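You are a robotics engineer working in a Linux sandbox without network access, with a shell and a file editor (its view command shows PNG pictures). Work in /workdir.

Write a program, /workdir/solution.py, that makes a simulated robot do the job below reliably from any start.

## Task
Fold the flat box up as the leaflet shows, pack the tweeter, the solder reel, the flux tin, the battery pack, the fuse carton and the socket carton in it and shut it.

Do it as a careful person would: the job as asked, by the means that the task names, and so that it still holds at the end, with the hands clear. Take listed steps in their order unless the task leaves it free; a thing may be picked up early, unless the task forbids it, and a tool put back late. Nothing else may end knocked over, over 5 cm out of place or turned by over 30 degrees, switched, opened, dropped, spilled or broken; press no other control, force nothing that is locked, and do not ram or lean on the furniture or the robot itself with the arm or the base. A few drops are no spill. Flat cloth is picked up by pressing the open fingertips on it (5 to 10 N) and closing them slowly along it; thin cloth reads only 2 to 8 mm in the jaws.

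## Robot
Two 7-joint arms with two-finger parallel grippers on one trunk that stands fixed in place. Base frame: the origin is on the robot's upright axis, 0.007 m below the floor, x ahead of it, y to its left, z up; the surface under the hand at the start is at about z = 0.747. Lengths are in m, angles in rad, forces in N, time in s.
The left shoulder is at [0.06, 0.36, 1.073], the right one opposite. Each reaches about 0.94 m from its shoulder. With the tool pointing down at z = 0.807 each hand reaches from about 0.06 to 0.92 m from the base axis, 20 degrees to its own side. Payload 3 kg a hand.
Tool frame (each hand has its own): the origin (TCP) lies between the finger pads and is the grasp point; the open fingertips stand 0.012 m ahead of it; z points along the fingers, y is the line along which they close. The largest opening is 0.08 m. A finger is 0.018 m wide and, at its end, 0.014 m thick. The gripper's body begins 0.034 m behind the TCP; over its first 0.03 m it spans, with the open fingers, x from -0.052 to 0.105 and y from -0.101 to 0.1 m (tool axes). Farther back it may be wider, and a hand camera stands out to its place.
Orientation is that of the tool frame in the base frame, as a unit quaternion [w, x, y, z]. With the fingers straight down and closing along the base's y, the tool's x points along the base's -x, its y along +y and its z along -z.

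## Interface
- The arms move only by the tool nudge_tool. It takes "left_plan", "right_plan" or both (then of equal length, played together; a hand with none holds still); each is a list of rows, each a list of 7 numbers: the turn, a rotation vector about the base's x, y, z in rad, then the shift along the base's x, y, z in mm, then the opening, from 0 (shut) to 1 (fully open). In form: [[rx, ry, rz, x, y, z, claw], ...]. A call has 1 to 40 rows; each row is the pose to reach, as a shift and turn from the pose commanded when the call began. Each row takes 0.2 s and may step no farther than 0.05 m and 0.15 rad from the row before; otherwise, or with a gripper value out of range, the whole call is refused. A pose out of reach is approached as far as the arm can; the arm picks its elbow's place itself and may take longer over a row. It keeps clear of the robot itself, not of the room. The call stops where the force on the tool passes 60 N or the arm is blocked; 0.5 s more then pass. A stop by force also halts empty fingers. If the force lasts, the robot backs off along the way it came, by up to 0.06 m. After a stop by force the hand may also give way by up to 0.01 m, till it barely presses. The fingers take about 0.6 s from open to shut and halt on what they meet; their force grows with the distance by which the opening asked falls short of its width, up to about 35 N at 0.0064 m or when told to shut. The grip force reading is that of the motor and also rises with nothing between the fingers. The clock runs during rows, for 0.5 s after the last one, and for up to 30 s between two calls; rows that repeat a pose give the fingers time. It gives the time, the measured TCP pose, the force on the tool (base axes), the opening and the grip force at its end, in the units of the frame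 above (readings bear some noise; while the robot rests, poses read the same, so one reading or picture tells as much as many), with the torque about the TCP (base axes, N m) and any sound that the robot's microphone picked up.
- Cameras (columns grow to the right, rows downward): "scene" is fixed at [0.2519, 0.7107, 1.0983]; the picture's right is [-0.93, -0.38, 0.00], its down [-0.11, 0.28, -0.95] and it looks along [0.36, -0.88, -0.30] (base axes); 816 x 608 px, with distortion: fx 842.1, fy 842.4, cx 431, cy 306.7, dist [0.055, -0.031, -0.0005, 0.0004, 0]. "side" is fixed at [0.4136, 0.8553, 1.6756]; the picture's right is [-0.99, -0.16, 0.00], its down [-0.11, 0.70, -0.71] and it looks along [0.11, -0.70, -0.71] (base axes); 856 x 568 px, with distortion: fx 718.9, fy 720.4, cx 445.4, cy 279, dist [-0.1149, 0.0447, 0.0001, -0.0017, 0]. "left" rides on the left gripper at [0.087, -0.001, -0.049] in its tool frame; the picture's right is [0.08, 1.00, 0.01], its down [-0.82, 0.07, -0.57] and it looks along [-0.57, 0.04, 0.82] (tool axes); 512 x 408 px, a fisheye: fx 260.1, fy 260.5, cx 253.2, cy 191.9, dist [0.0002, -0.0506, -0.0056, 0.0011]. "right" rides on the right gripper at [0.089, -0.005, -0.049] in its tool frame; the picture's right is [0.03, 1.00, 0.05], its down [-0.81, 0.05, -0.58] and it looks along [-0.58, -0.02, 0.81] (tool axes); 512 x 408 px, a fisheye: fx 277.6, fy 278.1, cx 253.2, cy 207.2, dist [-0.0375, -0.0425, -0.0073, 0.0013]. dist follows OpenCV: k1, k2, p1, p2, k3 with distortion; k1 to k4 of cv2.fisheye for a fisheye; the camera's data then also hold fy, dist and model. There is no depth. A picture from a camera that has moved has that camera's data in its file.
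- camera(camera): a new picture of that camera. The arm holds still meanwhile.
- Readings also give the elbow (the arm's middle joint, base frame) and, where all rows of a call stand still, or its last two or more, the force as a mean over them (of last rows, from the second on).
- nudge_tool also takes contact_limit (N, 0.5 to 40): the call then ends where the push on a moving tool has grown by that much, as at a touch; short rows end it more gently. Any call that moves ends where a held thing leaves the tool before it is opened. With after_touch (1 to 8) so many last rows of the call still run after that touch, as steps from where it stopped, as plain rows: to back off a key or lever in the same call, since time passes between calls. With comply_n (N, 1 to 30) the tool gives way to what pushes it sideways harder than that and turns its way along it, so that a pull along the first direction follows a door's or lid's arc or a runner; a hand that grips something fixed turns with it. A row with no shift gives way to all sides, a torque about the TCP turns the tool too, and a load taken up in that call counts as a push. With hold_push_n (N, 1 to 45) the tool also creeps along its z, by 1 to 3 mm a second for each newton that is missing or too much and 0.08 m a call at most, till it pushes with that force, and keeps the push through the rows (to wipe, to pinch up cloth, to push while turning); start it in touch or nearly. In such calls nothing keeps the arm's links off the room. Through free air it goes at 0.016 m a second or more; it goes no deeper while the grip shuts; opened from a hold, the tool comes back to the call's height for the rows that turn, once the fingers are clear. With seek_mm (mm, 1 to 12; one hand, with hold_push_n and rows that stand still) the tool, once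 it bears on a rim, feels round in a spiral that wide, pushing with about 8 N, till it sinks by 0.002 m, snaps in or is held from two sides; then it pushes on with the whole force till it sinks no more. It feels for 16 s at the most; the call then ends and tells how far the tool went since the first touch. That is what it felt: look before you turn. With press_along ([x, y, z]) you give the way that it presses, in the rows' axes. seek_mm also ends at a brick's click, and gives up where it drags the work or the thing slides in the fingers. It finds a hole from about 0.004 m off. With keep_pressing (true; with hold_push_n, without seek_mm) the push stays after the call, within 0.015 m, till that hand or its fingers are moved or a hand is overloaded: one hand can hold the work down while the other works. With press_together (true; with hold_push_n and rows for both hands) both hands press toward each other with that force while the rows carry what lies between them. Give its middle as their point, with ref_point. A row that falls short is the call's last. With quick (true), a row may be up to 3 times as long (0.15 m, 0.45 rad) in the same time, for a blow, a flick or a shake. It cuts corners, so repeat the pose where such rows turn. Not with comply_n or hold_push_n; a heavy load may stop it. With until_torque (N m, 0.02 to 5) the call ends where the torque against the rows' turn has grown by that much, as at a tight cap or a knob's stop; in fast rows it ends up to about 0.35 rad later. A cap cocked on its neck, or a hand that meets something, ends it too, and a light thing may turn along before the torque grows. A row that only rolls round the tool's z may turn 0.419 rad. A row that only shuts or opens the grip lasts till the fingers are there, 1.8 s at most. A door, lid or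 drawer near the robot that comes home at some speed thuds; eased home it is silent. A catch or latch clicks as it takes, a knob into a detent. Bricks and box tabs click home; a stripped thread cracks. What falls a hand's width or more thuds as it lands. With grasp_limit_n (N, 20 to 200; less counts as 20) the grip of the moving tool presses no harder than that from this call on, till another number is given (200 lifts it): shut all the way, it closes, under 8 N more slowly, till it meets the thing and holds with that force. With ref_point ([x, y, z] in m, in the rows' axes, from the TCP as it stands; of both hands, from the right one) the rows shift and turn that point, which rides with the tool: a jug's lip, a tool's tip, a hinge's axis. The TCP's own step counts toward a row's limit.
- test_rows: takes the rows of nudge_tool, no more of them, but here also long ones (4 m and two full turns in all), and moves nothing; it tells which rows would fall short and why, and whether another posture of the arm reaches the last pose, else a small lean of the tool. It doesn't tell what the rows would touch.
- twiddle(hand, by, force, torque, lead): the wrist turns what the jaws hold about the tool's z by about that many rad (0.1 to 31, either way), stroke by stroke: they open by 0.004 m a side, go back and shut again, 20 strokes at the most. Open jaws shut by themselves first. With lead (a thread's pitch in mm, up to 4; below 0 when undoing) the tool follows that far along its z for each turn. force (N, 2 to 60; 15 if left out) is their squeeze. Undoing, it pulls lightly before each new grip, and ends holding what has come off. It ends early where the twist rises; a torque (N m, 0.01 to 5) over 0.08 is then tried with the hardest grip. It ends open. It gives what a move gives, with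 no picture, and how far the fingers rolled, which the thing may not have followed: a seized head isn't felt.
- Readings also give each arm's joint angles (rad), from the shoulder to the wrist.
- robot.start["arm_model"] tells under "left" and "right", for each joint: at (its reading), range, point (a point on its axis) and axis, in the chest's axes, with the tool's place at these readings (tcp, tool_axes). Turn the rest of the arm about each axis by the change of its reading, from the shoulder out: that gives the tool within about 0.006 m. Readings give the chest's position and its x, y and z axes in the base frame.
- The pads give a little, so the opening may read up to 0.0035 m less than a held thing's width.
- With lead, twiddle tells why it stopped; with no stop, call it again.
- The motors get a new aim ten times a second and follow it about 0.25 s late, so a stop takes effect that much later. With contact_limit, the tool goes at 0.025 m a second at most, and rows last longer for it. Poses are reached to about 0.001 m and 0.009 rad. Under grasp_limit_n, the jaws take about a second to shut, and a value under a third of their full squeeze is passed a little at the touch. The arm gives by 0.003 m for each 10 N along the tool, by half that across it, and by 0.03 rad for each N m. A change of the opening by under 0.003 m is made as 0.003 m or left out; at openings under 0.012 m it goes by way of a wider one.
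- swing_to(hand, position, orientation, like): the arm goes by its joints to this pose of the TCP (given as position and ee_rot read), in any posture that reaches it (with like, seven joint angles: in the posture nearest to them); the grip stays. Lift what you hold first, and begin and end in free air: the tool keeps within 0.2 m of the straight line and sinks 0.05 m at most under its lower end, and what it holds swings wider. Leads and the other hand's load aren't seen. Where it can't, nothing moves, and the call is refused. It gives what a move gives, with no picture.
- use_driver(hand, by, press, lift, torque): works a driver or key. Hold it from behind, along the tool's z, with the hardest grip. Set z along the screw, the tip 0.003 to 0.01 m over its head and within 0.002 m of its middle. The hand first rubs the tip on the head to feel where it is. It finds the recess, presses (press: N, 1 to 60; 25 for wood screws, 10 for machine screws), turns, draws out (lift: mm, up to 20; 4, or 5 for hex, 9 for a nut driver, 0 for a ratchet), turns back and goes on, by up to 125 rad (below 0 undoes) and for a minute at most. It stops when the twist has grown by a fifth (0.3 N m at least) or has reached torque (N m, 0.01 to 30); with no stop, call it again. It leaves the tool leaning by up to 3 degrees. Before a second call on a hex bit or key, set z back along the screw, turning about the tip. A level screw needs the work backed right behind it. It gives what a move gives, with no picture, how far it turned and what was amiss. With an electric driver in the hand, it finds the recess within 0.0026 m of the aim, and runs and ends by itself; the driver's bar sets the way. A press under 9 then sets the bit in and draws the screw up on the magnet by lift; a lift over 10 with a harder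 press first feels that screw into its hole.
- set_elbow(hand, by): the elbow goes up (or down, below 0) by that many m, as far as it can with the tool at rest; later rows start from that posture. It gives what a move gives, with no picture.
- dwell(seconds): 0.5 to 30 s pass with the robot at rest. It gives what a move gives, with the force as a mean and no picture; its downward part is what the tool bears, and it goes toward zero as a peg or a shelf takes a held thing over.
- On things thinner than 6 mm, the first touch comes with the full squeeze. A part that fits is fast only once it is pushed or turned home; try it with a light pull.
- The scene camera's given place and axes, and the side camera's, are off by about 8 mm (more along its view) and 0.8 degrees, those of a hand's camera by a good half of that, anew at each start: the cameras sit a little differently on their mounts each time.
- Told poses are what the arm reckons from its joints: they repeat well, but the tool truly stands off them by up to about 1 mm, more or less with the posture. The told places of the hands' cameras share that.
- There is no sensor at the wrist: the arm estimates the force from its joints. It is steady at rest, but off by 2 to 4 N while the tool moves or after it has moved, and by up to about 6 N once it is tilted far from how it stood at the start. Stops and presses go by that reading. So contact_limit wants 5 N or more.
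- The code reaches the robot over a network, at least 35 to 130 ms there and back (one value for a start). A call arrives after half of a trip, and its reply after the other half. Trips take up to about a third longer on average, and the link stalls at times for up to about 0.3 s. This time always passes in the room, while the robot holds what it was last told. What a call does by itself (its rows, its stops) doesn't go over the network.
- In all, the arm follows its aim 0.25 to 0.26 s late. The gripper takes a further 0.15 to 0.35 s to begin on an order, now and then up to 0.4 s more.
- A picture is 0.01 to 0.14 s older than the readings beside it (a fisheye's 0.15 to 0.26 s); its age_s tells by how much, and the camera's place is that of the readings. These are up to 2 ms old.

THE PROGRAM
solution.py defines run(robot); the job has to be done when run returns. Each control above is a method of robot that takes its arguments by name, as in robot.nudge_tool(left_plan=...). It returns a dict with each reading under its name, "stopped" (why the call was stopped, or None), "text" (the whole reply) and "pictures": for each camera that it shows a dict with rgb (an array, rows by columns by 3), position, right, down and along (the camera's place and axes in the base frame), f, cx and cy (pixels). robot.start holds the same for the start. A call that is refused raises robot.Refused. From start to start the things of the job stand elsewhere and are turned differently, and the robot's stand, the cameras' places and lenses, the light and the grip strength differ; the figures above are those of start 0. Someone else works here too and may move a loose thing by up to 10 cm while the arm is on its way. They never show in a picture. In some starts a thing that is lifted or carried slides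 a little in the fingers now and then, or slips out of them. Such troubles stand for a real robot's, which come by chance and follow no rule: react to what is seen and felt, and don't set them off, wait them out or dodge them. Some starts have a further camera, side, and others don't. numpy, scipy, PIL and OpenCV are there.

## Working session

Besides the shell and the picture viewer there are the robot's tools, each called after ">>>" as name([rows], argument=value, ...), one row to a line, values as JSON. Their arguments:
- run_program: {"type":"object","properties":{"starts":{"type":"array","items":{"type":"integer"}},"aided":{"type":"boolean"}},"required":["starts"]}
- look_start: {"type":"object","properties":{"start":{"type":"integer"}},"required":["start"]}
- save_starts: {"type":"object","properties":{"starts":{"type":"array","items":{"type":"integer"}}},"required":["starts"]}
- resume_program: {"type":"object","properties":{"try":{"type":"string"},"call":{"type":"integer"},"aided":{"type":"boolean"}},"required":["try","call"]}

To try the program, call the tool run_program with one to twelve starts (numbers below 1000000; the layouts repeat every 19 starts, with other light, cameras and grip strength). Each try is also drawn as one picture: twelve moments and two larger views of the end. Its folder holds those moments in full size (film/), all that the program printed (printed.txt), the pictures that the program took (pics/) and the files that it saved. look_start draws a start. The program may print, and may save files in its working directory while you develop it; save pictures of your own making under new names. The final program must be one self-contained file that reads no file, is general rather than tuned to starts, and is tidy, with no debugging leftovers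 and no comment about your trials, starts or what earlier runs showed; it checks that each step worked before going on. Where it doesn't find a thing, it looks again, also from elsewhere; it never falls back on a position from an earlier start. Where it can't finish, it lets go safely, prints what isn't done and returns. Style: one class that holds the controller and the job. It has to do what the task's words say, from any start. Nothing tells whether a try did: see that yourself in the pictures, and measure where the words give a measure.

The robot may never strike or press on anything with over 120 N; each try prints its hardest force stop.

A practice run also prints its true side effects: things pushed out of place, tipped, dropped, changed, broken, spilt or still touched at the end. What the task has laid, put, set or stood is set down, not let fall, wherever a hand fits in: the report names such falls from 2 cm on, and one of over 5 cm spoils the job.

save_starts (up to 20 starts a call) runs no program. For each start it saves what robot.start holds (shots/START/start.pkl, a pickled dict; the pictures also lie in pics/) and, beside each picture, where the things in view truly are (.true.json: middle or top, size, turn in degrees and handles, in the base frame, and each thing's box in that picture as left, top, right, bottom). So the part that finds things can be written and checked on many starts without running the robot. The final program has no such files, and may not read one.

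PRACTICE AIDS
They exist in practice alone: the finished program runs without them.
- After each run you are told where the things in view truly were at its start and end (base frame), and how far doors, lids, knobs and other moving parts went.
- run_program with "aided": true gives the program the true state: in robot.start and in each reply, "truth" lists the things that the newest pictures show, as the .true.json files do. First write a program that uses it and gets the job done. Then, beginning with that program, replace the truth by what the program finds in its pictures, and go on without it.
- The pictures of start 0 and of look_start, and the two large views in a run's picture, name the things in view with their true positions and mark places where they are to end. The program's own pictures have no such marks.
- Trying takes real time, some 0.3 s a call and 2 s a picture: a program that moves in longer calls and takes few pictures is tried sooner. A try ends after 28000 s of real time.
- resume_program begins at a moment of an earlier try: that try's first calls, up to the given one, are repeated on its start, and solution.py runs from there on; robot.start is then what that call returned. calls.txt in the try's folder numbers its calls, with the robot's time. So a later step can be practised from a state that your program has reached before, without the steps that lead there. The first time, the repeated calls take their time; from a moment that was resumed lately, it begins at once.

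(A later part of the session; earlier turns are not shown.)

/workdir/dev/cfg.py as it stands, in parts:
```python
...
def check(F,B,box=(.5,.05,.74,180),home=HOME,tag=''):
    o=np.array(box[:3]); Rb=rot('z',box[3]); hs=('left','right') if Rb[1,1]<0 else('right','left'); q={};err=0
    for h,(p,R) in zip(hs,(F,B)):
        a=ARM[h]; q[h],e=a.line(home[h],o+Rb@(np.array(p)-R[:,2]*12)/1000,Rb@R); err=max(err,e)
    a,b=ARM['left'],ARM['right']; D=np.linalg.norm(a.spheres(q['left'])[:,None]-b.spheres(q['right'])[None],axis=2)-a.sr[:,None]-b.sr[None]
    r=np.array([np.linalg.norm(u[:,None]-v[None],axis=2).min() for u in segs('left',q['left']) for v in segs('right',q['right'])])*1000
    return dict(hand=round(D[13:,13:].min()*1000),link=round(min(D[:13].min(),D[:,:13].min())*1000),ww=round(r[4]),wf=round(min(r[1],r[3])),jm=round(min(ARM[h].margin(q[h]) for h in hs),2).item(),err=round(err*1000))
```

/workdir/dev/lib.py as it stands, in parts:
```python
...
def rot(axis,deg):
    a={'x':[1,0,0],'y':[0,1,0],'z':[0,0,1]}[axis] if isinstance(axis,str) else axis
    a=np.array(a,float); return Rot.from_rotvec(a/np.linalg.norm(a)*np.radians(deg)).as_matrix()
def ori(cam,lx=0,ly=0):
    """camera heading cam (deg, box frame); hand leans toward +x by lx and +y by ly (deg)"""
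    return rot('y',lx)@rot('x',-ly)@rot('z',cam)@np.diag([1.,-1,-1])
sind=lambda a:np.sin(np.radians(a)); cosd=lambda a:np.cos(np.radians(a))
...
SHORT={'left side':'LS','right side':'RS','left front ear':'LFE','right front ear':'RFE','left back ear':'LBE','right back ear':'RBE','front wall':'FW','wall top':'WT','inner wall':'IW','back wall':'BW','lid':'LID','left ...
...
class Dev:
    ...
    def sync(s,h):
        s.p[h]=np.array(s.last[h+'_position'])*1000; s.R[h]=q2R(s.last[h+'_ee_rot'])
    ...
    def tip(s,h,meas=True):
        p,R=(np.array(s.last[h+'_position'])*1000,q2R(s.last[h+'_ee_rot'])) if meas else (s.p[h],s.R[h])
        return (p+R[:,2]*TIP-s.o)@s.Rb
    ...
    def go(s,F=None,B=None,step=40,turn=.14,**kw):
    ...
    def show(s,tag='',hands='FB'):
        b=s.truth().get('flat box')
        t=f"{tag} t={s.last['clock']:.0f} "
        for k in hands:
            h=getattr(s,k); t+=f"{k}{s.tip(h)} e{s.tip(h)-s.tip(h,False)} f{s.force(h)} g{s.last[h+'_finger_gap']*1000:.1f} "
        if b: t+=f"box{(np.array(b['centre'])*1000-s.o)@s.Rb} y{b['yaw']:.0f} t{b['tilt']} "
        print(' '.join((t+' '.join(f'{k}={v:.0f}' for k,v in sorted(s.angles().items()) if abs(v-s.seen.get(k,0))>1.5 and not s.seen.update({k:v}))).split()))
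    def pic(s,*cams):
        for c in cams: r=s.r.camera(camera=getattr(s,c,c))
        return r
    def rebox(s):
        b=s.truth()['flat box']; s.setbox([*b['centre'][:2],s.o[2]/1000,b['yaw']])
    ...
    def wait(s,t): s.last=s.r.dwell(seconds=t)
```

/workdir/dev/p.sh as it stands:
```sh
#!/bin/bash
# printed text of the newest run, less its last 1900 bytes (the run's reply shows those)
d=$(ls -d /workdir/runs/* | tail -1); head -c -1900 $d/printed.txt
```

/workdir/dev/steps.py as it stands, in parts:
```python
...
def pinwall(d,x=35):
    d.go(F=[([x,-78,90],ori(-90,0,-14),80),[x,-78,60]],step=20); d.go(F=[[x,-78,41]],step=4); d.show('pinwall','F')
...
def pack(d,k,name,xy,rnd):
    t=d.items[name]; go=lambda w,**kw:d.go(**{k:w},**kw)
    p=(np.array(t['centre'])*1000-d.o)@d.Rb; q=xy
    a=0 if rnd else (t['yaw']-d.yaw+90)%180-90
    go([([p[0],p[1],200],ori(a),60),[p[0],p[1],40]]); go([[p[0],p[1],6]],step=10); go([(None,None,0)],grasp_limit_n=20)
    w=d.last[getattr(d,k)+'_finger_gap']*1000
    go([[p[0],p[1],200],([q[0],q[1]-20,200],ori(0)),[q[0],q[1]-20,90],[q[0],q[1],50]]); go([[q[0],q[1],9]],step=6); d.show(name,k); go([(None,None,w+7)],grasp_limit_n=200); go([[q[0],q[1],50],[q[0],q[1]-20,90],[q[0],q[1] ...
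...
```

```bash
cd /workdir; tail -8 runs/045_start3/calls.txt | cut -c1-200; ls runs/045_start3 runs/045_start3/pics runs/045_start3/film; cat runs/045_start3/printed.txt | cut -c1-220
```

```text
149 333.6 s nudge_tool
150 335.5 s nudge_tool
151 338.7 s nudge_tool
152 340.2 s nudge_tool
153 347.4 s nudge_tool
154 351.5 s nudge_tool
155 352.9 s nudge_tool
156 352.9 s camera
runs/045_start3:
calls.txt
film
film.png
joints.txt
pics
printed.txt
solution.py

runs/045_start3/film:
00_187s.png
01_197s.png
02_209s.png
03_228s.png
04_244s.png
05_259s.png
06_273s.png
07_288s.png
08_306s.png
09_347s.png
10_353s.png
11_353s.png

runs/045_start3/pics:
123_side.json
123_side.png
145_scene.json
145_scene.png
197_scene.json
197_scene.png
pinwall t=204 F[ 1.3 -77.3 48.9] e[1.3 0.7 7.9] f[ 5.9 -0.1 22.6] g80.0 box[0. 0. 1.] y180 t0 FW=89 IW=99 LBE=94 LS=89 RBE=95 RFE=90 RS=89 WT=80
pre t=209 B[-127.7 317.1 1.1] e[-0.1 3. -0.9] f[-2.9 8. -0.6] g79.2 box[0. 0. 1.] y-180 t0
cycle t=213 B[-128. 315. 1.5] e[-0.4 0.8 -0.5] f[-2.7 1. -1.7] g79.6 box[-0. -3. 1.] y-180 t0
cycle t=218 B[-127.9 314.2 0.7] e[-0.2 1. -1.3] f[-1.8 3. -1.3] g79.6 box[-1. -3. 1.] y-180 t0
30 t=220 B[-120.1 290.6 82.6] e[-0.2 -0. -0.9] f[-2.7 2.5 -0.6] g79.6 box[-1. -3. 1.] y-180 t0
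60 t=222 B[-112. 223.3 151.3] e[-0. -0.2 -0.7] f[ 1.3 0.5 -2.3] g80.0 box[-1. -3. 2.] y-180 t0
85 t=224 B[-111.6 146.6 175.7] e[ 0.4 -0.5 -0.6] f[-0.7 0.3 -1.4] g80.0 box[-1. -3. 1.] y-180 t0
120 t=226 B[-111.2 82.6 136.9] e[-0.2 -0.1 -0.5] f[ 1. 2.4 -2.3] g79.8 box[-1. -3. 2.] y-180 t0 LID=26 LW=2
131 t=228 B[-110.9 59.9 124.4] e[ 0.1 0.1 -0.6] f[-0.6 0.1 -0.6] g79.8 box[-1. -3. 2.] y-180 t0 LID=39
{'flat box wall top': 80.1, 'flat box inner wall': 98.8, 'flat box front wall': 90.6, 'flat box left lid wing': 2.2, 'flat box right front ear': 90.6, 'flat box left back ear': 93.9, 'flat box lid': 38.9, 'flat box lid f
rest t=232 box[-1. -3. 1.] y-180 t0
flat t=239 B[-29.5 217.7 2.9] e[ 0.5 -0.3 1.9] f[ 0.3 -1.1 4.4] g80.0 box[-1. -3. 1.] y-180 t0 LID=0
flat rel t=246 box[-1. -3. 1.] y-180 t0 LID=4
pre t=258 F[181.5 213.3 0.8] e[ 5. -0.7 -1.2] f[ 9.6 -0.9 -1.4] g79.2 B[-90.1 233.8 3.7] e[-0.6 -0.2 10.8] f[ 6.2 -0.4 25.6] g80.0 box[ 0. 0. 14.] y-180 t7 BW=3 RW=3
cyc t=263 F[179.7 213.8 1.2] e[ 3.2 -0.2 -0.8] f[ 5.6 -1.1 -1.5] g79.6 box[-2. 0. 13.] y-180 t6 RW=7
20 t=264 F[178.8 213.4 5.5] e[ 4.6 -0.6 -1.5] f[ 7. -0.1 -2.6] g79.4 box[-2. 0. 13.] y-180 t6 RW=13
90 t=268 F[142.1 214.6 27.7] e[3.6 0.6 1.7] f[7.6 1.6 2.9] g79.4 B[-91.5 233.8 4. ] e[-2.1 -0.2 11.1] f[ 1.9 -0.7 25.3] g80.0 box[-2. 0. 13.] y-180 t6 RW=95
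done t=276 box[-3. -1. 1.] y180 t0 RW=50
pre t=284 F[ 92.7 194.8 4. ] e[ 0.2 0.8 11.1] f[ 8.1 -6.3 24.1] g79.2 B[-180.1 213.5 3.1] e[-3.6 -0.5 1.1] f[-12.5 -1.5 -1.8] g78.8 box[ 0. 0. 14.] y180 t7 LW=5
cyc t=288 B[-178.1 215. 0.7] e[-1.6 1. -1.3] f[-7.4 0.2 -2.5] g79.2 box[-1. 1. 14.] y179 t7 LW=12
20 t=290 B[-176.8 214.6 5.8] e[-2.6 0.6 -1.2] f[-7.7 1.8 -3.3] g79.2 box[-1. 1. 14.] y179 t7 LW=20
90 t=293 F[ 93. 195.5 4.2] e[ 0.5 1.5 11.3] f[ 7.5 -5.4 24.1] g79.4 B[-139.9 213.3 26.8] e[-1.4 -0.7 0.8] f[-4.2 -0. 2.7] g79.4 box[-1. 1. 14.] y179 t7 LW=100
done t=301 box[-1. -1. 1.] y179 t0 LW=53
pre t=316 F[ 0.9 149.8 4.6] e[ 0.9 0.8 13.6] f[ 9.1 -5.1 30.3] g80.0 B[ 0.6 369.2 0.8] e[ 0.6 3.7 -1.2] f[-1.9 11.5 -0.5] g78.8 box[ 0. 0. 14.] y179 t8 BW=5
cycle t=321 F[ 0.1 149.4 4.5] e[ 0. 0.4 13.5] f[ 7.8 -4.9 30.1] g80.0 B[ -0.1 367.3 0.8] e[-0.1 1.8 -1.2] f[-4.2 8.1 -0.7] g79.2 box[ 0. 0. 14.] y180 t7 FLAP=10
90 t=326 B[ 0.3 326.9 31.7] e[ 0.3 0.8 -1.7] f[-3.2 3.3 -1.9] g79.6 box[ 0. -1. 14.] y180 t7 FLAP=104
flap t=334 box[ 0. -2. 1.] y180 t0 FLAP=56
pinwall t=340 F[ 1. -77.5 48.6] e[1. 0.5 7.6] f[ 4.7 1.7 22.3] g80.0 box[-0. 1. 1.] y180 t0
up t=347 B[ 0.1 168.8 182.7] e[ 0.1 -0.2 -0.3] f[-0.5 -1.4 -0.6] g80.0 box[ 0. -2. 2.] y180 t0 LID=22
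raised t=352 box[ 0. -2. 1.] y180 t0
```

View /workdir/start0/pics/000_scene.png

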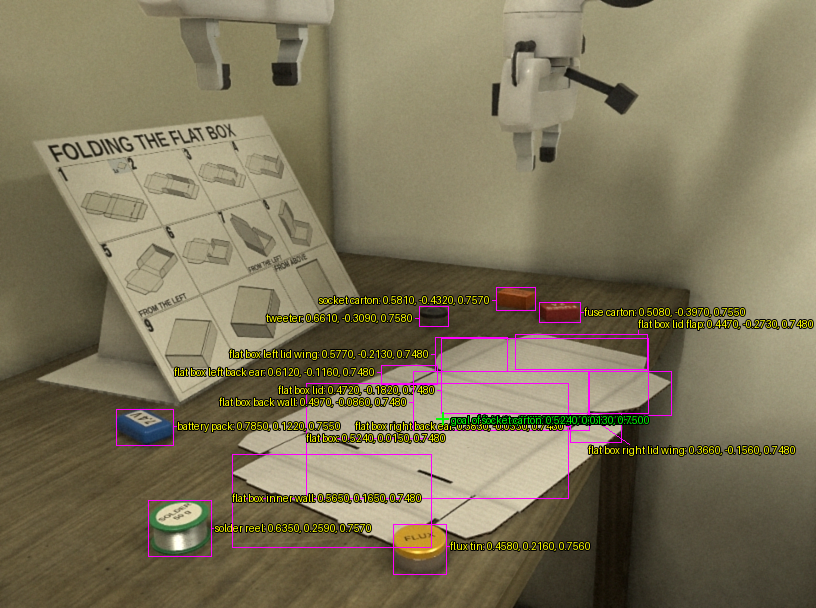

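View /workdir/start0/pics/000_side.png

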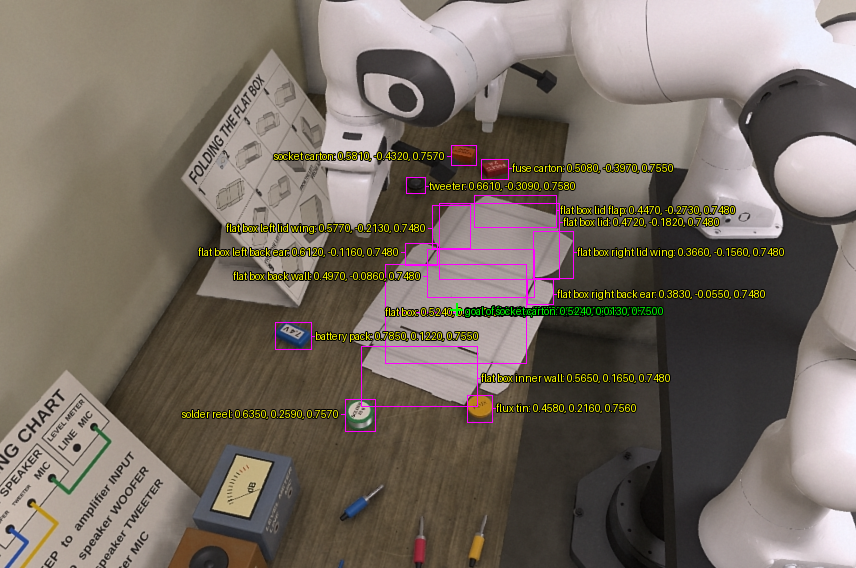

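```bash
cd /workdir; cat > solution.py <<'EOF'
import sys; sys.path.insert(0,'/workdir/dev')
from steps import *
def run(robot):
    d=Dev(robot)
    d.items={}
    for c in('side','scene'): d.items.update({t['name']:t for t in robot.camera(camera=c)['truth']})
    d.go(B=[([-60,300,200],ori(0),60)])
    pack(d,'F','tweeter',(50,34),1); pack(d,'F','solder reel',(-50,34),1)
    d.go(F=[[-60,-260,200]]); pack(d,'B','flux tin',(0,34),1); d.go(B=[[-60,300,200]])
    pack(d,'F','battery pack',(57,-24),0); d.go(F=[[-60,-260,200]])
    pack(d,'B','fuse carton',(0,-24),0); pack(d,'B','socket carton',(-57,-24),0); d.go(B=[[0,300,200]])
    d.pic('side')
EOF
```

```text
(no output)
```

>>> resume_program(try="045_start3", call=155, aided=true)

```text
start 3: the program crashed; ended at 445 s after 42 calls; force stops 0; side effects: none; picture: runs/046_start3/film.png
truly, at the start (base frame, m): flat box middle [0.514, 0.082, 0.746], turned 175.0 degrees; tweeter middle [0.592, 0.393, 0.756], turned -35.0 degrees; flat box inside top [0.514, 0.08, 0.748], turned 175.0 degrees; solder reel middle [0.49, 0.442, 0.755], turned 116.0 degrees; flux tin middle [0.684, -0.208, 0.753], turned 71.0 degrees; battery pack middle [0.442, 0.356, 0.753], turned 163.0 degrees; fuse carton middle [0.537, -0.282, 0.754], turned 49.0 degrees; socket carton middle [0.517, -0.361, 0.755], turned 120.0 degrees; flat box left lid wing middle [0.605, -0.133, 0.746], turned to 0.0 degrees (shut 90.0, open 0.0); flat box lid flap middle [0.488, -0.215, 0.746], turned to 0.0 degrees (shut 90.0, open 0.0); flat box lid middle [0.496, -0.121, 0.746], turned to 0.0 degrees (shut 90.0, open 0.0); flat box inner wall middle [0.528, 0.237, 0.746], turned to 0.0 degrees (shut 90.0, open 0.0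); flat box right front ear middle [0.405, 0.199, 0.746], turned to -0.0 degrees (shut 90.0, open 0.0); flat box wall top middle [0.526, 0.211, 0.746], turned to -0.0 degrees (shut 90.0, open 0.0); flat box left back ear middle [0.624, -0.032, 0.746], turned to 0.0 degrees (shut 90.0, open 0.0); flat box front wall middle [0.524, 0.186, 0.746], turned to -0.0 degrees (shut 90.0, open 0.0)
truly, at the end (base frame, m): flat box middle [0.472, 0.074, 0.746], turned 180.0 degrees; tweeter middle [0.421, 0.041, 0.759], turned -35.0 degrees; flat box inside top [0.472, 0.073, 0.748], turned 180.0 degrees; solder reel middle [0.522, 0.041, 0.758], turned 116.0 degrees; flux tin middle [0.471, 0.041, 0.756], turned 79.0 degrees; battery pack middle [0.415, 0.098, 0.756], turned -180.0 degrees; fuse carton middle [0.472, 0.1, 0.757], turned 0.0 degrees; socket carton middle [0.42, -0.36, 0.755], turned 120.0 degrees; flat box lid flap middle [0.471, -0.196, 0.833], turned to 57.3 degrees (shut 90.0, open 0.0); flat box wall top middle [0.473, 0.153, 0.792], turned to 80.5 degrees (shut 90.0, open 0.0); flat box front wall middle [0.473, 0.156, 0.769], turned to 89.4 degrees (shut 90.0, open 0.0); flat box inner wall middle [0.473, 0.149, 0.77], turned to 98.5 degrees (shut 90.0, open 0.0); flat box right lid wing middle [0.368, -0.119, 0.799], turned to 49.9 degrees (shut 90.0, open 0.0); flat box lid middle [0.471, -0.122, 0.786], turned to 9.4 degrees (shut 90.0, open 0.0); flat box left lid wing middle [0.574, -0.12, 0.8], turned to 52.8 degrees (shut 90.0, open 0.0); flat box left side middle [0.569, 0.074, 0.769], turned to 88.8 degrees (shut 90.0, open 0.0)
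truly, parts that move: flat box left lid wing turns from 90 (shut) to 0 (open) degrees: 0 at the start, 0 to 100.9 on the way, 52.8 at the end; flat box lid flap turns from 90 (shut) to 0 (open) degrees: 0 at the start, 0 to 104.1 on the way, 57.3 at the end; flat box lid turns from 90 (shut) to 0 (open) degrees: 0 at the start, 0 to 38.9 on the way, 9.4 at the end; flat box inner wall turns from 90 (shut) to 0 (open) degrees: 0 at the start, 0 to 99.2 on the way, 98.5 at the end; flat box right front ear turns from 90 (shut) to 0 (open) degrees: -0 at the start, -0 to 90.6 on the way, 89.6 at the end; flat box wall top turns from 90 (shut) to 0 (open) degrees: -0 at the start, -0 to 80.5 on the way, 80.5 at the end; flat box left back ear turns from 90 (shut) to 0 (open) degrees: 0 at the start, 0 to 94 on the way, 79.8 at the end; flat box front wall turns from 90 (shut) to 0 (open) degrees: -0 at the start, -0 to 90.6 on the way, 89.4 at the end
tweeter t=367 F[50.8 34.1 8.6] e[ 0.8 0.1 -0.4] f[0.5 1.7 0. ] g38.4 box[0. 0. 1.] y180 t0 BW=13 FW=89 IW=98 LBE=94 RBE=87 RFE=90 RS=89 WT=80
solder reel t=384 F[-49.9 33.9 8.4] e[ 0.1 -0.1 -0.6] f[ 1.3 -0.4 2.6] g39.3 box[0. 0. 1.] y180 t0 FLAP=57 LBE=87 LS=89 RBE=80
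flux tin t=401 B[ 0.1 34. 9. ] e[0.1 0. 0. ] f[-0.5 -0.6 -0.7] g37.8 box[-0. 1. 1.] y180 t0 LBE=80
battery pack t=419 F[ 57.4 -23.7 8.7] e[ 0.4 0.3 -0.3] f[ 1.9 -1. 1. ] g29.5 box[-0. 1. 1.] y180 t0
fuse carton t=439 B[ -0.1 -24.8 9.4] e[-0.1 -0.8 0.4] f[-0.3 -3.2 0.4] g31.2 box[-0. 1. 1.] y180 t0
   ~ elbow [0.0199, -0.4411, 1.3871]
   ! ['the right forearm leant on something, up to 23 N', 'stopped in row 15 (right hand): the arm was blocked; the commanded pose is now the measured one']
STOP t=445 F[ -59.4 -259.6 199.3] e[ 0.6 0.4 -0.7] f[ 0.9 0.4 -0.1] g36.5 B[ 51.1 423.5 199.2] e[0. 0. 0.] f[-0.7 -1.8 -1.1] g61.2 box[-0. 1. 1.] y180 t0 LID=9 LW=53 RW=50
Traceback (most recent call last):
  File "solution.py", line 11, in run
    pack(d,'B','fuse carton',(0,-24),0); pack(d,'B','socket carton',(-57,-24),0); d.go(B=[[0,300,200]])
                                         ~~~~^^^^^^^^^^^^^^^^^^^^^^^^^^^^^^^^^^^
  File "/workdir/dev/steps.py", line 94, in pack
    go([([p[0],p[1],200],ori(a),60),[p[0],p[1],40]]); go([[p[0],p[1],6]],step=10); go([(None,None,0)],grasp_limit_n=20)
    ~~^^^^^^^^^^^^^^^^^^^^^^^^^^^^^^^^^^^^^^^^^^^^^^
  File "/workdir/dev/steps.py", line 91, in <lambda>
    t=d.items[name]; go=lambda w,**kw:d.go(**{k:w},**kw)
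                                      ~~~~^^^^^^^^^^^^^^
  File "/workdir/dev/lib.py", line 80, in go
    if not kw.get('contact_limit') and 'left the tool' not in s.last['text']: s.show('STOP'); raise RuntimeError('stopped')
                                                                                              ^^^^^^^^^^^^^^^^^^^^^^^^^^^^^
RuntimeError: stopped
```

```bash
cd /workdir; tail -4 runs/046_start3/calls.txt | cut -c1-200
cat dev/cfg.py; tail -2 runs/046_start3/joints.txt | cut -c1-400
```

```text
194 438.6 s nudge_tool
195 439.6 s nudge_tool
196 441.5 s nudge_tool
197 444.9 s nudge_tool
import sys; sys.path.insert(0,'/workdir/dev')
from kin import *
from lib import *
def segs(h,q):
    p,R,P,A=ARM[h].fk(np.array(q)); t=np.linspace(0,1,15)[:,None]
    return [a+(b-a)*t for a,b in((P[3],P[4]),(P[4],P[6]),(P[6],p))]
HOME={'left':np.array([.1,0,.1,2.2,0,.9,.2]),'right':np.array([.1,0,.1,2.2,0,.9,.2])}
OUT={'left':np.array([-.35,.1,.6,2.2,0,.9,.2]),'right':np.array([-.35,.1,.6,2.2,0,.9,.2])}
def check(F,B,box=(.5,.05,.74,180),home=HOME,tag=''):
    o=np.array(box[:3]); Rb=rot('z',box[3]); hs=('left','right') if Rb[1,1]<0 else('right','left'); q={};err=0
    for h,(p,R) in zip(hs,(F,B)):
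        a=ARM[h]; q[h],e=a.line(home[h],o+Rb@(np.array(p)-R[:,2]*12)/1000,Rb@R); err=max(err,e)
    a,b=ARM['left'],ARM['right']; D=np.linalg.norm(a.spheres(q['left'])[:,None]-b.spheres(q['right'])[None],axis=2)-a.sr[:,None]-b.sr[None]
    r=np.array([np.linalg.norm(u[:,None]-v[None],axis=2).min() for u in segs('left',q['left']) for v in segs('right',q['right'])])*1000
    return dict(hand=round(D[13:,13:].min()*1000),link=round(min(D[:13].min(),D[:,:13].min())*1000),ww=round(r[4]),wf=round(min(r[1],r[3])),jm=round(min(ARM[h].margin(q[h]) for h in hs),2).item(),err=round(err*1000))
[441.5, [[0.531, -0.061, -0.48, 2.463, -0.04, 0.733, 0.087], [1.016, 0.7, -0.171, 1.922, 0.216, 0.536, 0.7]], [[0.531, -0.061, -0.48, 2.463, -0.04, 0.733, 0.087], [1.066, 0.379, -0.223, 1.871, 0.103, 0.902, 0.798]], {"right_plan": [[0.0, 0.0, 0.0, 0.0, 0.0, 20.5, 0.47750000000000004], [0.0, 0.0, 0.0, 0.0, 0.0, 41.0, 0.47750000000000004], [0.0, 0.0, 0.0, 0.0, 10.0, 61.0, 0.47750000000000004], [0.0,
[444.9, [[0.531, -0.061, -0.48, 2.463, -0.04, 0.733, 0.087], [1.066, 0.379, -0.223, 1.871, 0.103, 0.902, 0.798]], [[0.531, -0.061, -0.478, 2.461, -0.04, 0.733, 0.087], [0.574, -0.454, -0.597, 2.798, -0.351, 0.757, 1.306]], {"right_plan": [[0.0, 0.0, -0.08055365778435367, -4.0, -36.84615384615384, 0.0, 0.49846153846153846], [0.0, 0.0, -0.16110731556870733, -8.0, -73.6923076923077, 0.0, 0.5194230769
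```

```bash
cd /workdir; cat >> dev/steps.py <<'EOF'
def lidpt(b,l,s,n):
    u=b+l; return np.array([81.5+45*cosd(b)+s*cosd(u)-n*sind(u),1.5+45*sind(b)+s*sind(u)+n*cosd(u)])
def wingpose(s,x,b,l,S=122,n=20,lean=25,yaw=20):
    R=rot('z',-s*yaw)@ori(-90*s,lean*s); return (np.array([s*x,*lidpt(b,l,S,n)])-R@np.array([9,53.5,0.]),R,80)
def lidangles(d):
    t={}
    for c in('scene',): t.update({x['name']:x for x in d.r.camera(camera=c)['truth']})
    l=t['flat box lid']; c=(np.array(l['centre'])*1000-d.o)@d.Rb
    b=min(np.arange(0,100,.5),key=lambda b:np.linalg.norm(lidpt(b,l['now'],76.5,0)-c[1:]))
    print('   lid',b,l['now'],{SHORT[n[9:]]:x['now'] for n,x in t.items() if 'now' in x}); return b,l['now']
def close1(d):
    W=lambda y,z:(np.array([0,y+53.5,z]),ori(0),80)
    d.go(B=[W(310,200),W(310,70)]); pinwall(d,0)
    d.go(B=[W(81.5+194*cosd(u),196*sind(u)-12) for u in(28,35,50,65,80)],step=10); d.show('up','B')
    d.go(B=[W(*lidpt(b,l,s,-1.5)) for b,l,s in((66,28,135),(74,34,128),(80,38,125))],step=10); d.show('118','B'); d.wait(2)
    d.go(B=[W(*lidpt(b,l,s,-1.5)) for b,l,s in((66,28,135),(50,20,140),(35,10,145))]+[W(240,260)],step=20); d.show('raised','')
    d.go(F=[[0,-78,120]])
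def close2(d):
    d.go(F=[wingpose(1,150,50,30)],B=[([-170,240,260],ori(90),80),wingpose(-1,150,50,30)]); d.rebox()
    b,l=lidangles(d)
    both=lambda way,**kw:d.go(F=[wingpose(1,*w) for w in way],B=[wingpose(-1,*w) for w in way],**kw)
    both([(125,b,l)]); both([(85,b,l)],step=4); d.show('grip')
    for w in((50,40),(60,60),(70,75),(78,80),(83,83)):
        both([(85,*w)],step=8); d.show(f'{w}')
    d.pic('side')
    both([(125,83,83)],step=6); d.wait(4); d.show('rel',''); lidangles(d)
EOF
cat > /tmp/t.py <<'EOF'
import sys; sys.path.insert(0,'/workdir/dev')
from cfg import *
from steps import *
for bx in(.47,.55,.6):
  for w in((38,20),(60,60),(83,83)):
    print(bx,w,check(wingpose(1,85,*w)[:2],wingpose(-1,85,*w)[:2],(bx,.075,.745,180)))
EOF
python /tmp/t.py
cat > solution.py <<'EOF'
import sys; sys.path.insert(0,'/workdir/dev')
from steps import *
def run(robot):
    d=Dev(robot)
    d.go(B=[[0,250,200]])
    d.last=robot.swing_to(hand='right',position=[.45,-.25,.96],orientation=[0,0,1,0],like=[-.1,0,.3,2.3,0,.9,.2]); d.sync('right'); print(d.last['right_joint angles'],d.last['right_elbow'],d.last['clock'])
    close1(d); close2(d)
EOF
```

```text
0.47 (38, 20) {'hand': 138, 'link': 147, 'ww': 341, 'wf': 285, 'jm': 0.61, 'err': 0}
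0.47 (60, 60) {'hand': 138, 'link': 167, 'ww': 340, 'wf': 286, 'jm': 0.32, 'err': 0}
0.47 (83, 83) {'hand': 124, 'link': 149, 'ww': 291, 'wf': 242, 'jm': 0.37, 'err': 18}
0.55 (38, 20) {'hand': 138, 'link': 75, 'ww': 343, 'wf': 240, 'jm': 0.7, 'err': 0}
0.55 (60, 60) {'hand': 105, 'link': 128, 'ww': 308, 'wf': 243, 'jm': 0.47, 'err': 40}
0.55 (83, 83) {'hand': 94, 'link': 143, 'ww': 255, 'wf': 231, 'jm': 0.46, 'err': 83}
0.6 (38, 20) {'hand': 117, 'link': 30, 'ww': 321, 'wf': 171, 'jm': 0.3, 'err': 26}
0.6 (60, 60) {'hand': 84, 'link': 137, 'ww': 288, 'wf': 242, 'jm': 0.56, 'err': 80}
0.6 (83, 83) {'hand': 73, 'link': 125, 'ww': 239, 'wf': 228, 'jm': 0.42, 'err': 110}
```

```bash
cd /workdir; grep -E " (29[0-9]|30[0-9])\.[0-9] s" runs/045_start3/calls.txt
cat >> dev/steps.py <<'EOF'
def flap3(d,top=164):
    def W(y,z,ly=0,lx=0,yaw=0,g=80):
        R=rot('z',yaw)@ori(0,lx,ly); return (np.array([0,y,z])-R@np.array([0,13.5+g/2,0.]),R,g)
    go=lambda way,**kw:d.go(B=[W(*w) for w in way],**kw)
    d.go(F=[[176,60,120]]); go([(328,120)])
    d.go(F=[([0,150,120],ori(-90,0,-12),80),[0,150,24]],step=25); d.go(F=[[0,150,-8]],step=5); d.rebox()
    Y=312
    go([(328,10)]); go([(328,-1),(Y,-1),(Y,2)],step=4)
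    go([(Y+1,2,0,0,10),(Y+1,2,0,12,10),(Y,2,0,12,0),(Y+1,2,0,12,-10),(Y+1,2,0,-12,-10),(Y,2,0,-12,0),(Y+1,2,0,-12,10),(Y+1,2,0,0,10),(Y,2)]); d.show('cycle','B')
    go([(279.6+39.4*cosd(u)-7,max(2,39.4*sind(u)-6)) for u in(14,20,31,45,63,90)],step=3); d.show('90','B')
    A=lambda u,r=31:(279.6+r*cosd(u)+1.5*sind(u),1.5+r*sind(u)-1.5*cosd(u))
    go([A(u) for u in(110,125,140,150)],step=4)
    d.go(F=[[0,148,20],[0,130,90],[0,-40,90]],step=15)
    go([A(top)],step=3); d.show('top','B'); d.wait(4)
    go([A(u) for u in(150,130,110,90,70)]+[(300,80)],step=8); d.show('flap','')
def pack2(d,k,name,xy,yaw):
    t=d.items[name]; go=lambda w,**kw:d.go(**{k:w},**kw)
    p=(np.array(t['centre'])*1000-d.o)@d.Rb; q=xy
    a=yaw if yaw is not None else (t['yaw']-d.yaw+90)%180-90
    go([([p[0],p[1],140],ori(a),60),[p[0],p[1],40]]); go([[p[0],p[1],7]],step=10); go([(None,None,0)],grasp_limit_n=20)
    w=d.last[getattr(d,k)+'_finger_gap']*1000
    go([[p[0],p[1],140],([q[0],q[1],140],ori(yaw or 0)),[q[0],q[1],50]]); go([[q[0],q[1],10]],step=8); d.show(name,''); go([(None,None,w+7)],grasp_limit_n=200); go([[q[0],q[1],140]])
def straddle(x,b,l,S=122,gam=15):
    """x: place of the outer pad's front corner; inner pad's front corner on the lid's back"""
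    e=min(90,180-b-l); c=np.array([-cosd(gam),-sind(gam)*sind(e),-sind(gam)*cosd(e)])
    z=np.array([0,0,-1.]); z-=c*(c@z); z/=np.linalg.norm(z); R=np.column_stack([np.cross(-c,z),-c,z])
    inner=np.array([x+80*cosd(gam),*lidpt(b,l,S,-1.5)]); return (inner+40*c+9*R[:,0],R,80)
def close3(d):
    def E(u,h=12,r=198):
        p,R,g=straddle(-122,90,0); return (np.array([p[0],81.5+r*cosd(u)-2,199*sind(u)-h]),R,g)
    d.go(B=[E(0,-140,225),E(0,-40,225),E(0,-6,225)]); pinwall(d,-30)
    d.go(B=[E(0,-6,200)]+[E(u) for u in(8,15,25,35,50,65,80)],step=10); d.show('up','B')
    d.go(B=[straddle(-122,*w) for w in((62,28,138),(72,32,128),(80,38,122),(86,41,122))],step=10); d.show('127','B'); d.wait(2)
    d.go(B=[straddle(-122,*w) for w in((76,36),(68,32))],step=20); d.show('back','')
    d.go(F=[[-30,-78,70],([160,-100,120],ori(-100,15),80),wingpose(1,150,68,32)]); d.rebox(); lidangles(d)
    both=lambda way,**kw:d.go(F=[wingpose(1,*w) for w in way],B=[straddle(-w[0],*w[1:]) for w in way],**kw)
    both([(122,68,32)]); both([(85,68,32)],step=4); d.show('grip')
    for w in((72,48),(76,60),(80,72),(82,80),(85,82)):
        both([(85,*w)],step=8); d.show(f'{w}')
    d.pic('side')
    both([(100,85,82)],step=6); d.go(F=[wingpose(1,150,80,70)],B=[straddle(-100,85,82,122,0)]); d.show('rel','B')
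    d.go(B=[straddle(-100,90,90,122,0)],step=4); d.show('home','B');  d.go(B=[d.tip(d.B,False)-[0,0,4]],step=2); d.show('press','B'); d.wait(4)
    d.go(B=[d.tip(d.B,False)+[0,0,100]]); lidangles(d); d.wait(20); lidangles(d); d.pic('side')
EOF
cat > /tmp/t.py <<'EOF'
import sys; sys.path.insert(0,'/workdir/dev')
from cfg import *
from steps import *
for bx in(.47,.55,.6):
  for w in((68,32),(76,60),(85,82)):
    print(bx,w,check(wingpose(1,85,*w)[:2],straddle(-85,*w)[:2],(bx,.075,.745,180)))
EOF
python /tmp/t.py
cat > solution.py <<'EOF'
import sys; sys.path.insert(0,'/workdir/dev')
from steps import *
def run(robot):
    d=Dev(robot)
    d.items={}
    flap3(d); d.rebox()
    def home():
        d.last=robot.swing_to(hand='right',position=[.5,-.25,.9],orientation=[0,0,1,0],like=[-.1,0,.3,2.3,0,.9,.2]); d.sync('right'); print(d.last['right_joint angles'],d.last['right_elbow'],d.last['clock'])
    d.go(B=[([-30,330,150],ori(0),60)],F=[[0,-40,150],([-60,-260,150],ori(0),60)]); home()
    for c in('side','scene'): d.items.update({t['name']:t for t in robot.camera(camera=c)['truth']})
    pack2(d,'F','tweeter',(50,40),35); pack2(d,'F','solder reel',(-50,40),-35)
    d.go(F=[([-60,-260,150],ori(0))]); pack2(d,'B','flux tin',(0,40),0); d.go(B=[[-30,330,150]])
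    pack2(d,'F','battery pack',(57,-22),None); d.go(F=[[-60,-260,150]])
    pack2(d,'B','fuse carton',(0,-22),None); home(); pack2(d,'B','socket carton',(-57,-22),None); home()
    d.pic('side')
    close3(d)
EOF
```

```text
135 293.3 s nudge_tool
136 294.9 s dwell
137 298.6 s nudge_tool
138 301.4 s nudge_tool
139 302.7 s nudge_tool
140 305.6 s nudge_tool
141 309.6 s nudge_tool
0.47 (68, 32) {'hand': 32, 'link': 94, 'ww': 232, 'wf': 246, 'jm': 0.32, 'err': 0}
0.47 (76, 60) {'hand': 39, 'link': 114, 'ww': 241, 'wf': 245, 'jm': 0.31, 'err': 0}
0.47 (85, 82) {'hand': 42, 'link': 95, 'ww': 228, 'wf': 228, 'jm': 0.37, 'err': 0}
0.55 (68, 32) {'hand': 32, 'link': 92, 'ww': 231, 'wf': 244, 'jm': 0.47, 'err': 0}
0.55 (76, 60) {'hand': 39, 'link': 114, 'ww': 246, 'wf': 259, 'jm': 0.48, 'err': 0}
0.55 (85, 82) {'hand': 42, 'link': 98, 'ww': 229, 'wf': 229, 'jm': 0.48, 'err': 0}
0.6 (68, 32) {'hand': 32, 'link': 90, 'ww': 230, 'wf': 242, 'jm': 0.57, 'err': 0}
0.6 (76, 60) {'hand': 39, 'link': 114, 'ww': 249, 'wf': 262, 'jm': 0.59, 'err': 0}
0.6 (85, 82) {'hand': 42, 'link': 102, 'ww': 231, 'wf': 230, 'jm': 0.52, 'err': 0}
```

>>> resume_program(try="045_start3", call=138, aided=true)

```text
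start 3: the program ran to its end; ended at 524 s after 93 calls; force stops 0; side effects: none; picture: runs/047_start3/film.png
truly, at the start (base frame, m): flat box middle [0.514, 0.082, 0.746], turned 175.0 degrees; tweeter middle [0.592, 0.393, 0.756], turned -35.0 degrees; flat box inside top [0.514, 0.08, 0.748], turned 175.0 degrees; solder reel middle [0.49, 0.442, 0.755], turned 116.0 degrees; flux tin middle [0.684, -0.208, 0.753], turned 71.0 degrees; battery pack middle [0.442, 0.356, 0.753], turned 163.0 degrees; fuse carton middle [0.537, -0.282, 0.754], turned 49.0 degrees; socket carton middle [0.517, -0.361, 0.755], turned 120.0 degrees; flat box left lid wing middle [0.605, -0.133, 0.746], turned to 0.0 degrees (shut 90.0, open 0.0); flat box lid flap middle [0.488, -0.215, 0.746], turned to 0.0 degrees (shut 90.0, open 0.0); flat box lid middle [0.496, -0.121, 0.746], turned to 0.0 degrees (shut 90.0, open 0.0); flat box inner wall middle [0.528, 0.237, 0.746], turned to 0.0 degrees (shut 90.0, open 0.0); flat box right front ear middle [0.405, 0.199, 0.746], turned to -0.0 degrees (shut 90.0, open 0.0); flat box wall top middle [0.526, 0.211, 0.746], turned to -0.0 degrees (shut 90.0, open 0.0); flat box left back ear middle [0.624, -0.032, 0.746], turned to 0.0 degrees (shut 90.0, open 0.0); flat box front wall middle [0.524, 0.186, 0.746], turned to -0.0 degrees (shut 90.0, open 0.0)
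truly, at the end (base frame, m): flat box middle [0.479, 0.071, 0.746], turned -173.0 degrees; flat box inside top [0.479, 0.069, 0.748], turned -173.0 degrees; fuse carton middle [0.476, 0.095, 0.757], turned 8.0 degrees; socket carton middle [0.446, -0.255, 0.755], turned 134.0 degrees; flat box lid middle [0.48, 0.067, 0.79], turned to 90.6 degrees (shut 90.0, open 0.0); flat box wall top middle [0.469, 0.149, 0.792], turned to 80.2 degrees (shut 90.0, open 0.0); flat box right side middle [0.384, 0.059, 0.769], turned to 90.0 degrees (shut 90.0, open 0.0); flat box left lid wing middle [0.571, 0.081, 0.773], turned to 87.5 degrees (shut 90.0, open 0.0); flat box right lid wing middle [0.388, 0.057, 0.773], turned to 87.6 degrees (shut 90.0, open 0.0); flat box left side middle [0.575, 0.084, 0.769], turned to 89.4 degrees (shut 90.0, open 0.0); flat box lid flap middle [0.47, 0.141, 0.77], turned to 93.5 degrees (shut 90.0, open 0.0); flat box inner wall middle [0.47, 0.145, 0.77], turned to 98.8 degrees (shut 90.0, open 0.0); flat box front wall middle [0.469, 0.152, 0.769], turned to 89.4 degrees (shut 90.0, open 0.0); flat box left back ear middle [0.56, 0.003, 0.769], turned to 90.9 degrees (shut 90.0, open 0.0); flat box back wall middle [0.49, -0.01, 0.769], turned to 90.6 degrees (shut 90.0, open 0.0); flat box right back ear middle [0.419, -0.015, 0.769], turned to 91.1 degrees (shut 90.0, open 0.0)
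truly, parts that move: flat box left lid wing turns from 90 (shut) to 0 (open) degrees: 0 at the start, 0 to 100.9 on the way, 87.5 at the end; flat box lid flap turns from 90 (shut) to 0 (open) degrees: 0 at the start, 0 to 159.2 on the way, 93.5 at the end; flat box lid turns from 90 (shut) to 0 (open) degrees: 0 at the start, 0 to 90.6 on the way, 90.6 at the end; flat box inner wall turns from 90 (shut) to 0 (open) degrees: 0 at the start, 0 to 99.2 on the way, 98.8 at the end; flat box right front ear turns from 90 (shut) to 0 (open) degrees: -0 at the start, -0 to 90.6 on the way, 89.6 at the end; flat box wall top turns from 90 (shut) to 0 (open) degrees: -0 at the start, -0 to 80.2 on the way, 80.2 at the end; flat box left back ear turns from 90 (shut) to 0 (open) degrees: 0 at the start, 0 to 94 on the way, 90.9 at the end; flat box front wall turns from 90 (shut) to 0 (open) degrees: -0 at the start, -0 to 90.6 on the way, 89.4 at the end
 0. 1.] y180 t0
battery pack t=405 box[0. 0. 1.] y180 t0
fuse carton t=422 box[0. 0. 1.] y180 t0
[0.215, 0.024, 0.031, 2.552, 0.0, 0.564, 0.246] [0.1481, -0.3381, 1.387] 427.5
   ! ['heard: thud', 'stopped in row 9 (right hand): the held thing left the tool; the commanded pose is now the measured one']
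socket carton t=447 box[0. 0. 1.] y180 t0
[0.113, 0.024, 0.129, 2.553, -0.002, 0.564, 0.248] [0.1481, -0.3389, 1.3872] 451.8
pinwall t=461 F[-30. -77.3 48.9] e[0. 0.7 7.9] f[ 7.2 -0.9 18.4] g80.0 box[0. 0. 1.] y180 t0 LID=5
up t=469 B[-85.3 113.8 184.6] e[ 0.4 -0.1 0.6] f[-1.9 1.3 -2.1] g80.0 box[0. 0. 1.] y180 t0 LID=22
127 t=473 B[-84.9 12.8 139.5] e[ 0.4 -0.1 1.1] f[ 0.7 1.1 -0.6] g80.0 box[0. 0. 1.] y180 t0 LID=35
back t=477 box[0. 0. 1.] y180 t0 LID=22
   lid 75.5 22.1 {'LW': 52.9, 'FLAP': 93.8, 'LID': 22.1, 'RW': 49.9, 'LBE': 93.7, 'LS': 88.8, 'RS': 88.7, 'BW': 75.6}
grip t=485 F[136.6 50.7 138.2] e[3. 1.3 0.9] f[10.7 -0.1 -0.6] g79.4 B[-51.2 77.8 162.6] e[-2.6 0.7 0.8] f[-7.7 -2.1 -1.6] g80.0 box[ 5. -5. 1.] y-178 t0 BW=73 LW=97 RW=110
(72, 48) t=487 F[136.3 9.8 119.4] e[2.6 0.9 2. ] f[10.2 -0.8 2.9] g79.4 B[-50.8 36.2 146.9] e[-2.4 0.6 1.4] f[-6.6 1.2 1. ] g80.0 box[ 3. -5. 1.] y-178 t0 LID=40
(76, 60) t=488 F[137. -17.1 94.9] e[3.4 0.3 2. ] f[12.5 -2.6 1.3] g79.0 B[-51.8 9. 126.7] e[-3.8 1.7 3.2] f[-7.5 1.7 3.4] g80.0 box[ 1. -3. 1.] y-177 t0 LID=53 LW=100 RW=104
(80, 72) t=490 F[138.6 -36.2 63. ] e[ 4.9 -0.3 0.1] f[15. -3.4 -1.3] g78.8 B[-52.8 -11.7 99.7] e[-5.3 2. 4.4] f[-10.6 3.5 6.6] g80.2 box[-1. 3. 2.] y-175 t0 LID=64 RW=100
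(82, 80) t=491 F[138.9 -42.8 42. ] e[ 5.2 -0.2 -0.2] f[14.5 -1.9 -2.1] g78.8 B[-53.2 -20.4 79.8] e[-6.1 1.6 4.5] f[-13.3 1.7 5.9] g80.2 box[-0. 7. 6.] y-173 t2 LID=76 LW=96
(85, 82) t=492 F[139.3 -46.5 31.2] e[ 5.6 -0.4 -0.5] f[16.5 -2.8 -2.1] g78.7 B[-53.3 -25.4 71.5] e[-6.4 1.1 6.3] f[-11.7 0.7 8.4] g80.0 box[-3. 6. 3.] y-173 t1 RW=98
rel t=494 B[-60. -24. 75.4] e[-0. 0.1 0.2] f[ 0.1 -1.3 -0.5] g80.0 box[-6. 7. 1.] y-173 t0 LBE=91 LID=78 LW=87
home t=497 B[-60.3 -31.7 48.9] e[-0.3 -0.2 0.9] f[-0.5 0.1 0. ] g80.0 box[-6. 6. 1.] y-173 t0 LID=89
press t=498 B[-60.2 -31.8 45.9] e[-0.2 -0.3 1.9] f[0.1 0.8 4.2] g80.0 box[-6. 6. 1.] y-173 t0 LID=90
   lid 88.5 90.6 {'LID': 90.6, 'WT': 80.2, 'RS': 90.0, 'LW': 87.5, 'RW': 87.6, 'LS': 89.4, 'RFE': 89.6, 'FLAP': 93.5, 'IW': 98.8, 'FW': 89.4}
   lid 88.5 90.6 {'LID': 90.6, 'WT': 80.2, 'RS': 90.0, 'LW': 87.5, 'RW': 87.6, 'LS': 89.4, 'RFE': 89.6, 'FLAP': 93.5, 'IW': 98.8, 'FW': 89.4}
```

```bash
cd /workdir; dev/p.sh | cut -c1-260
```

```text
cycle t=321 B[ 0.4 367.8 0.9] e[ 0.4 2.3 -1.1] f[-1.6 4.6 -0.9] g79.4 box[ 0. -1. 13.] y180 t7 BW=5 FLAP=10 LBE=94 LID=3 LW=53 RBE=95 RS=89 RW=50
90 t=326 B[ 0.9 327.1 32. ] e[ 0.9 1. -1.4] f[-1.7 2.5 -4. ] g79.6 box[ 0. -1. 13.] y180 t7 FLAP=102
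   ~ clearance [ 19.2 205.2]
top t=334 B[ -0.5 302.9 12.7] e[-0.5 -0.8 1.2] f[ 0.3 -3.1 3.6] g80.0 box[-0.9 -3. 14. ] y180 t8 FLAP=159 FW=89 IW=99 LS=89 RFE=90 WT=80
flap t=342 box[-0.9 -6. 1. ] y180 t0 FLAP=94
[0.195, 0.023, 0.049, 2.552, 0.005, 0.567, 0.244] [0.1469, -0.3388, 1.387] 346.0
tweeter t=357 box[0. 0. 1.] y180 t0
solder reel t=372 box[0. 0. 1.] y180 t0
flux tin t=388 box[0. 0. 1.] y180 t0
battery pack t=405 box[0. 0. 1.] y180 t0
fuse carton t=422 box[0. 0. 1.] y180 t0
[0.215, 0.024, 0.031, 2.552, 0.0, 0.564, 0.246] [0.1481, -0.3381, 1.387] 427.5
   ! ['heard: thud', 'stopped in row 9 (right hand): the held thing left the tool; the commanded pose is now the measured one']
socket carton t=447 box[0. 0. 1.] y180 t0
[0.113, 0.024, 0.129, 2.553, -0.002, 0.564, 0.248] [0.1481, -0.3389, 1.3872] 451.8
pinwall t=461 F[-30. -77.3 48.9] e[0. 0.7 7.9] f[ 7.2 -0.9 18.4] g80.0 box[0. 0. 1.] y180 t0 LID=5
up t=469 B[-85.3 113.8 184.6] e[ 0.4 -0.1 0.6] f[-1.9 1.3 -2.1] g80.0 bo
```

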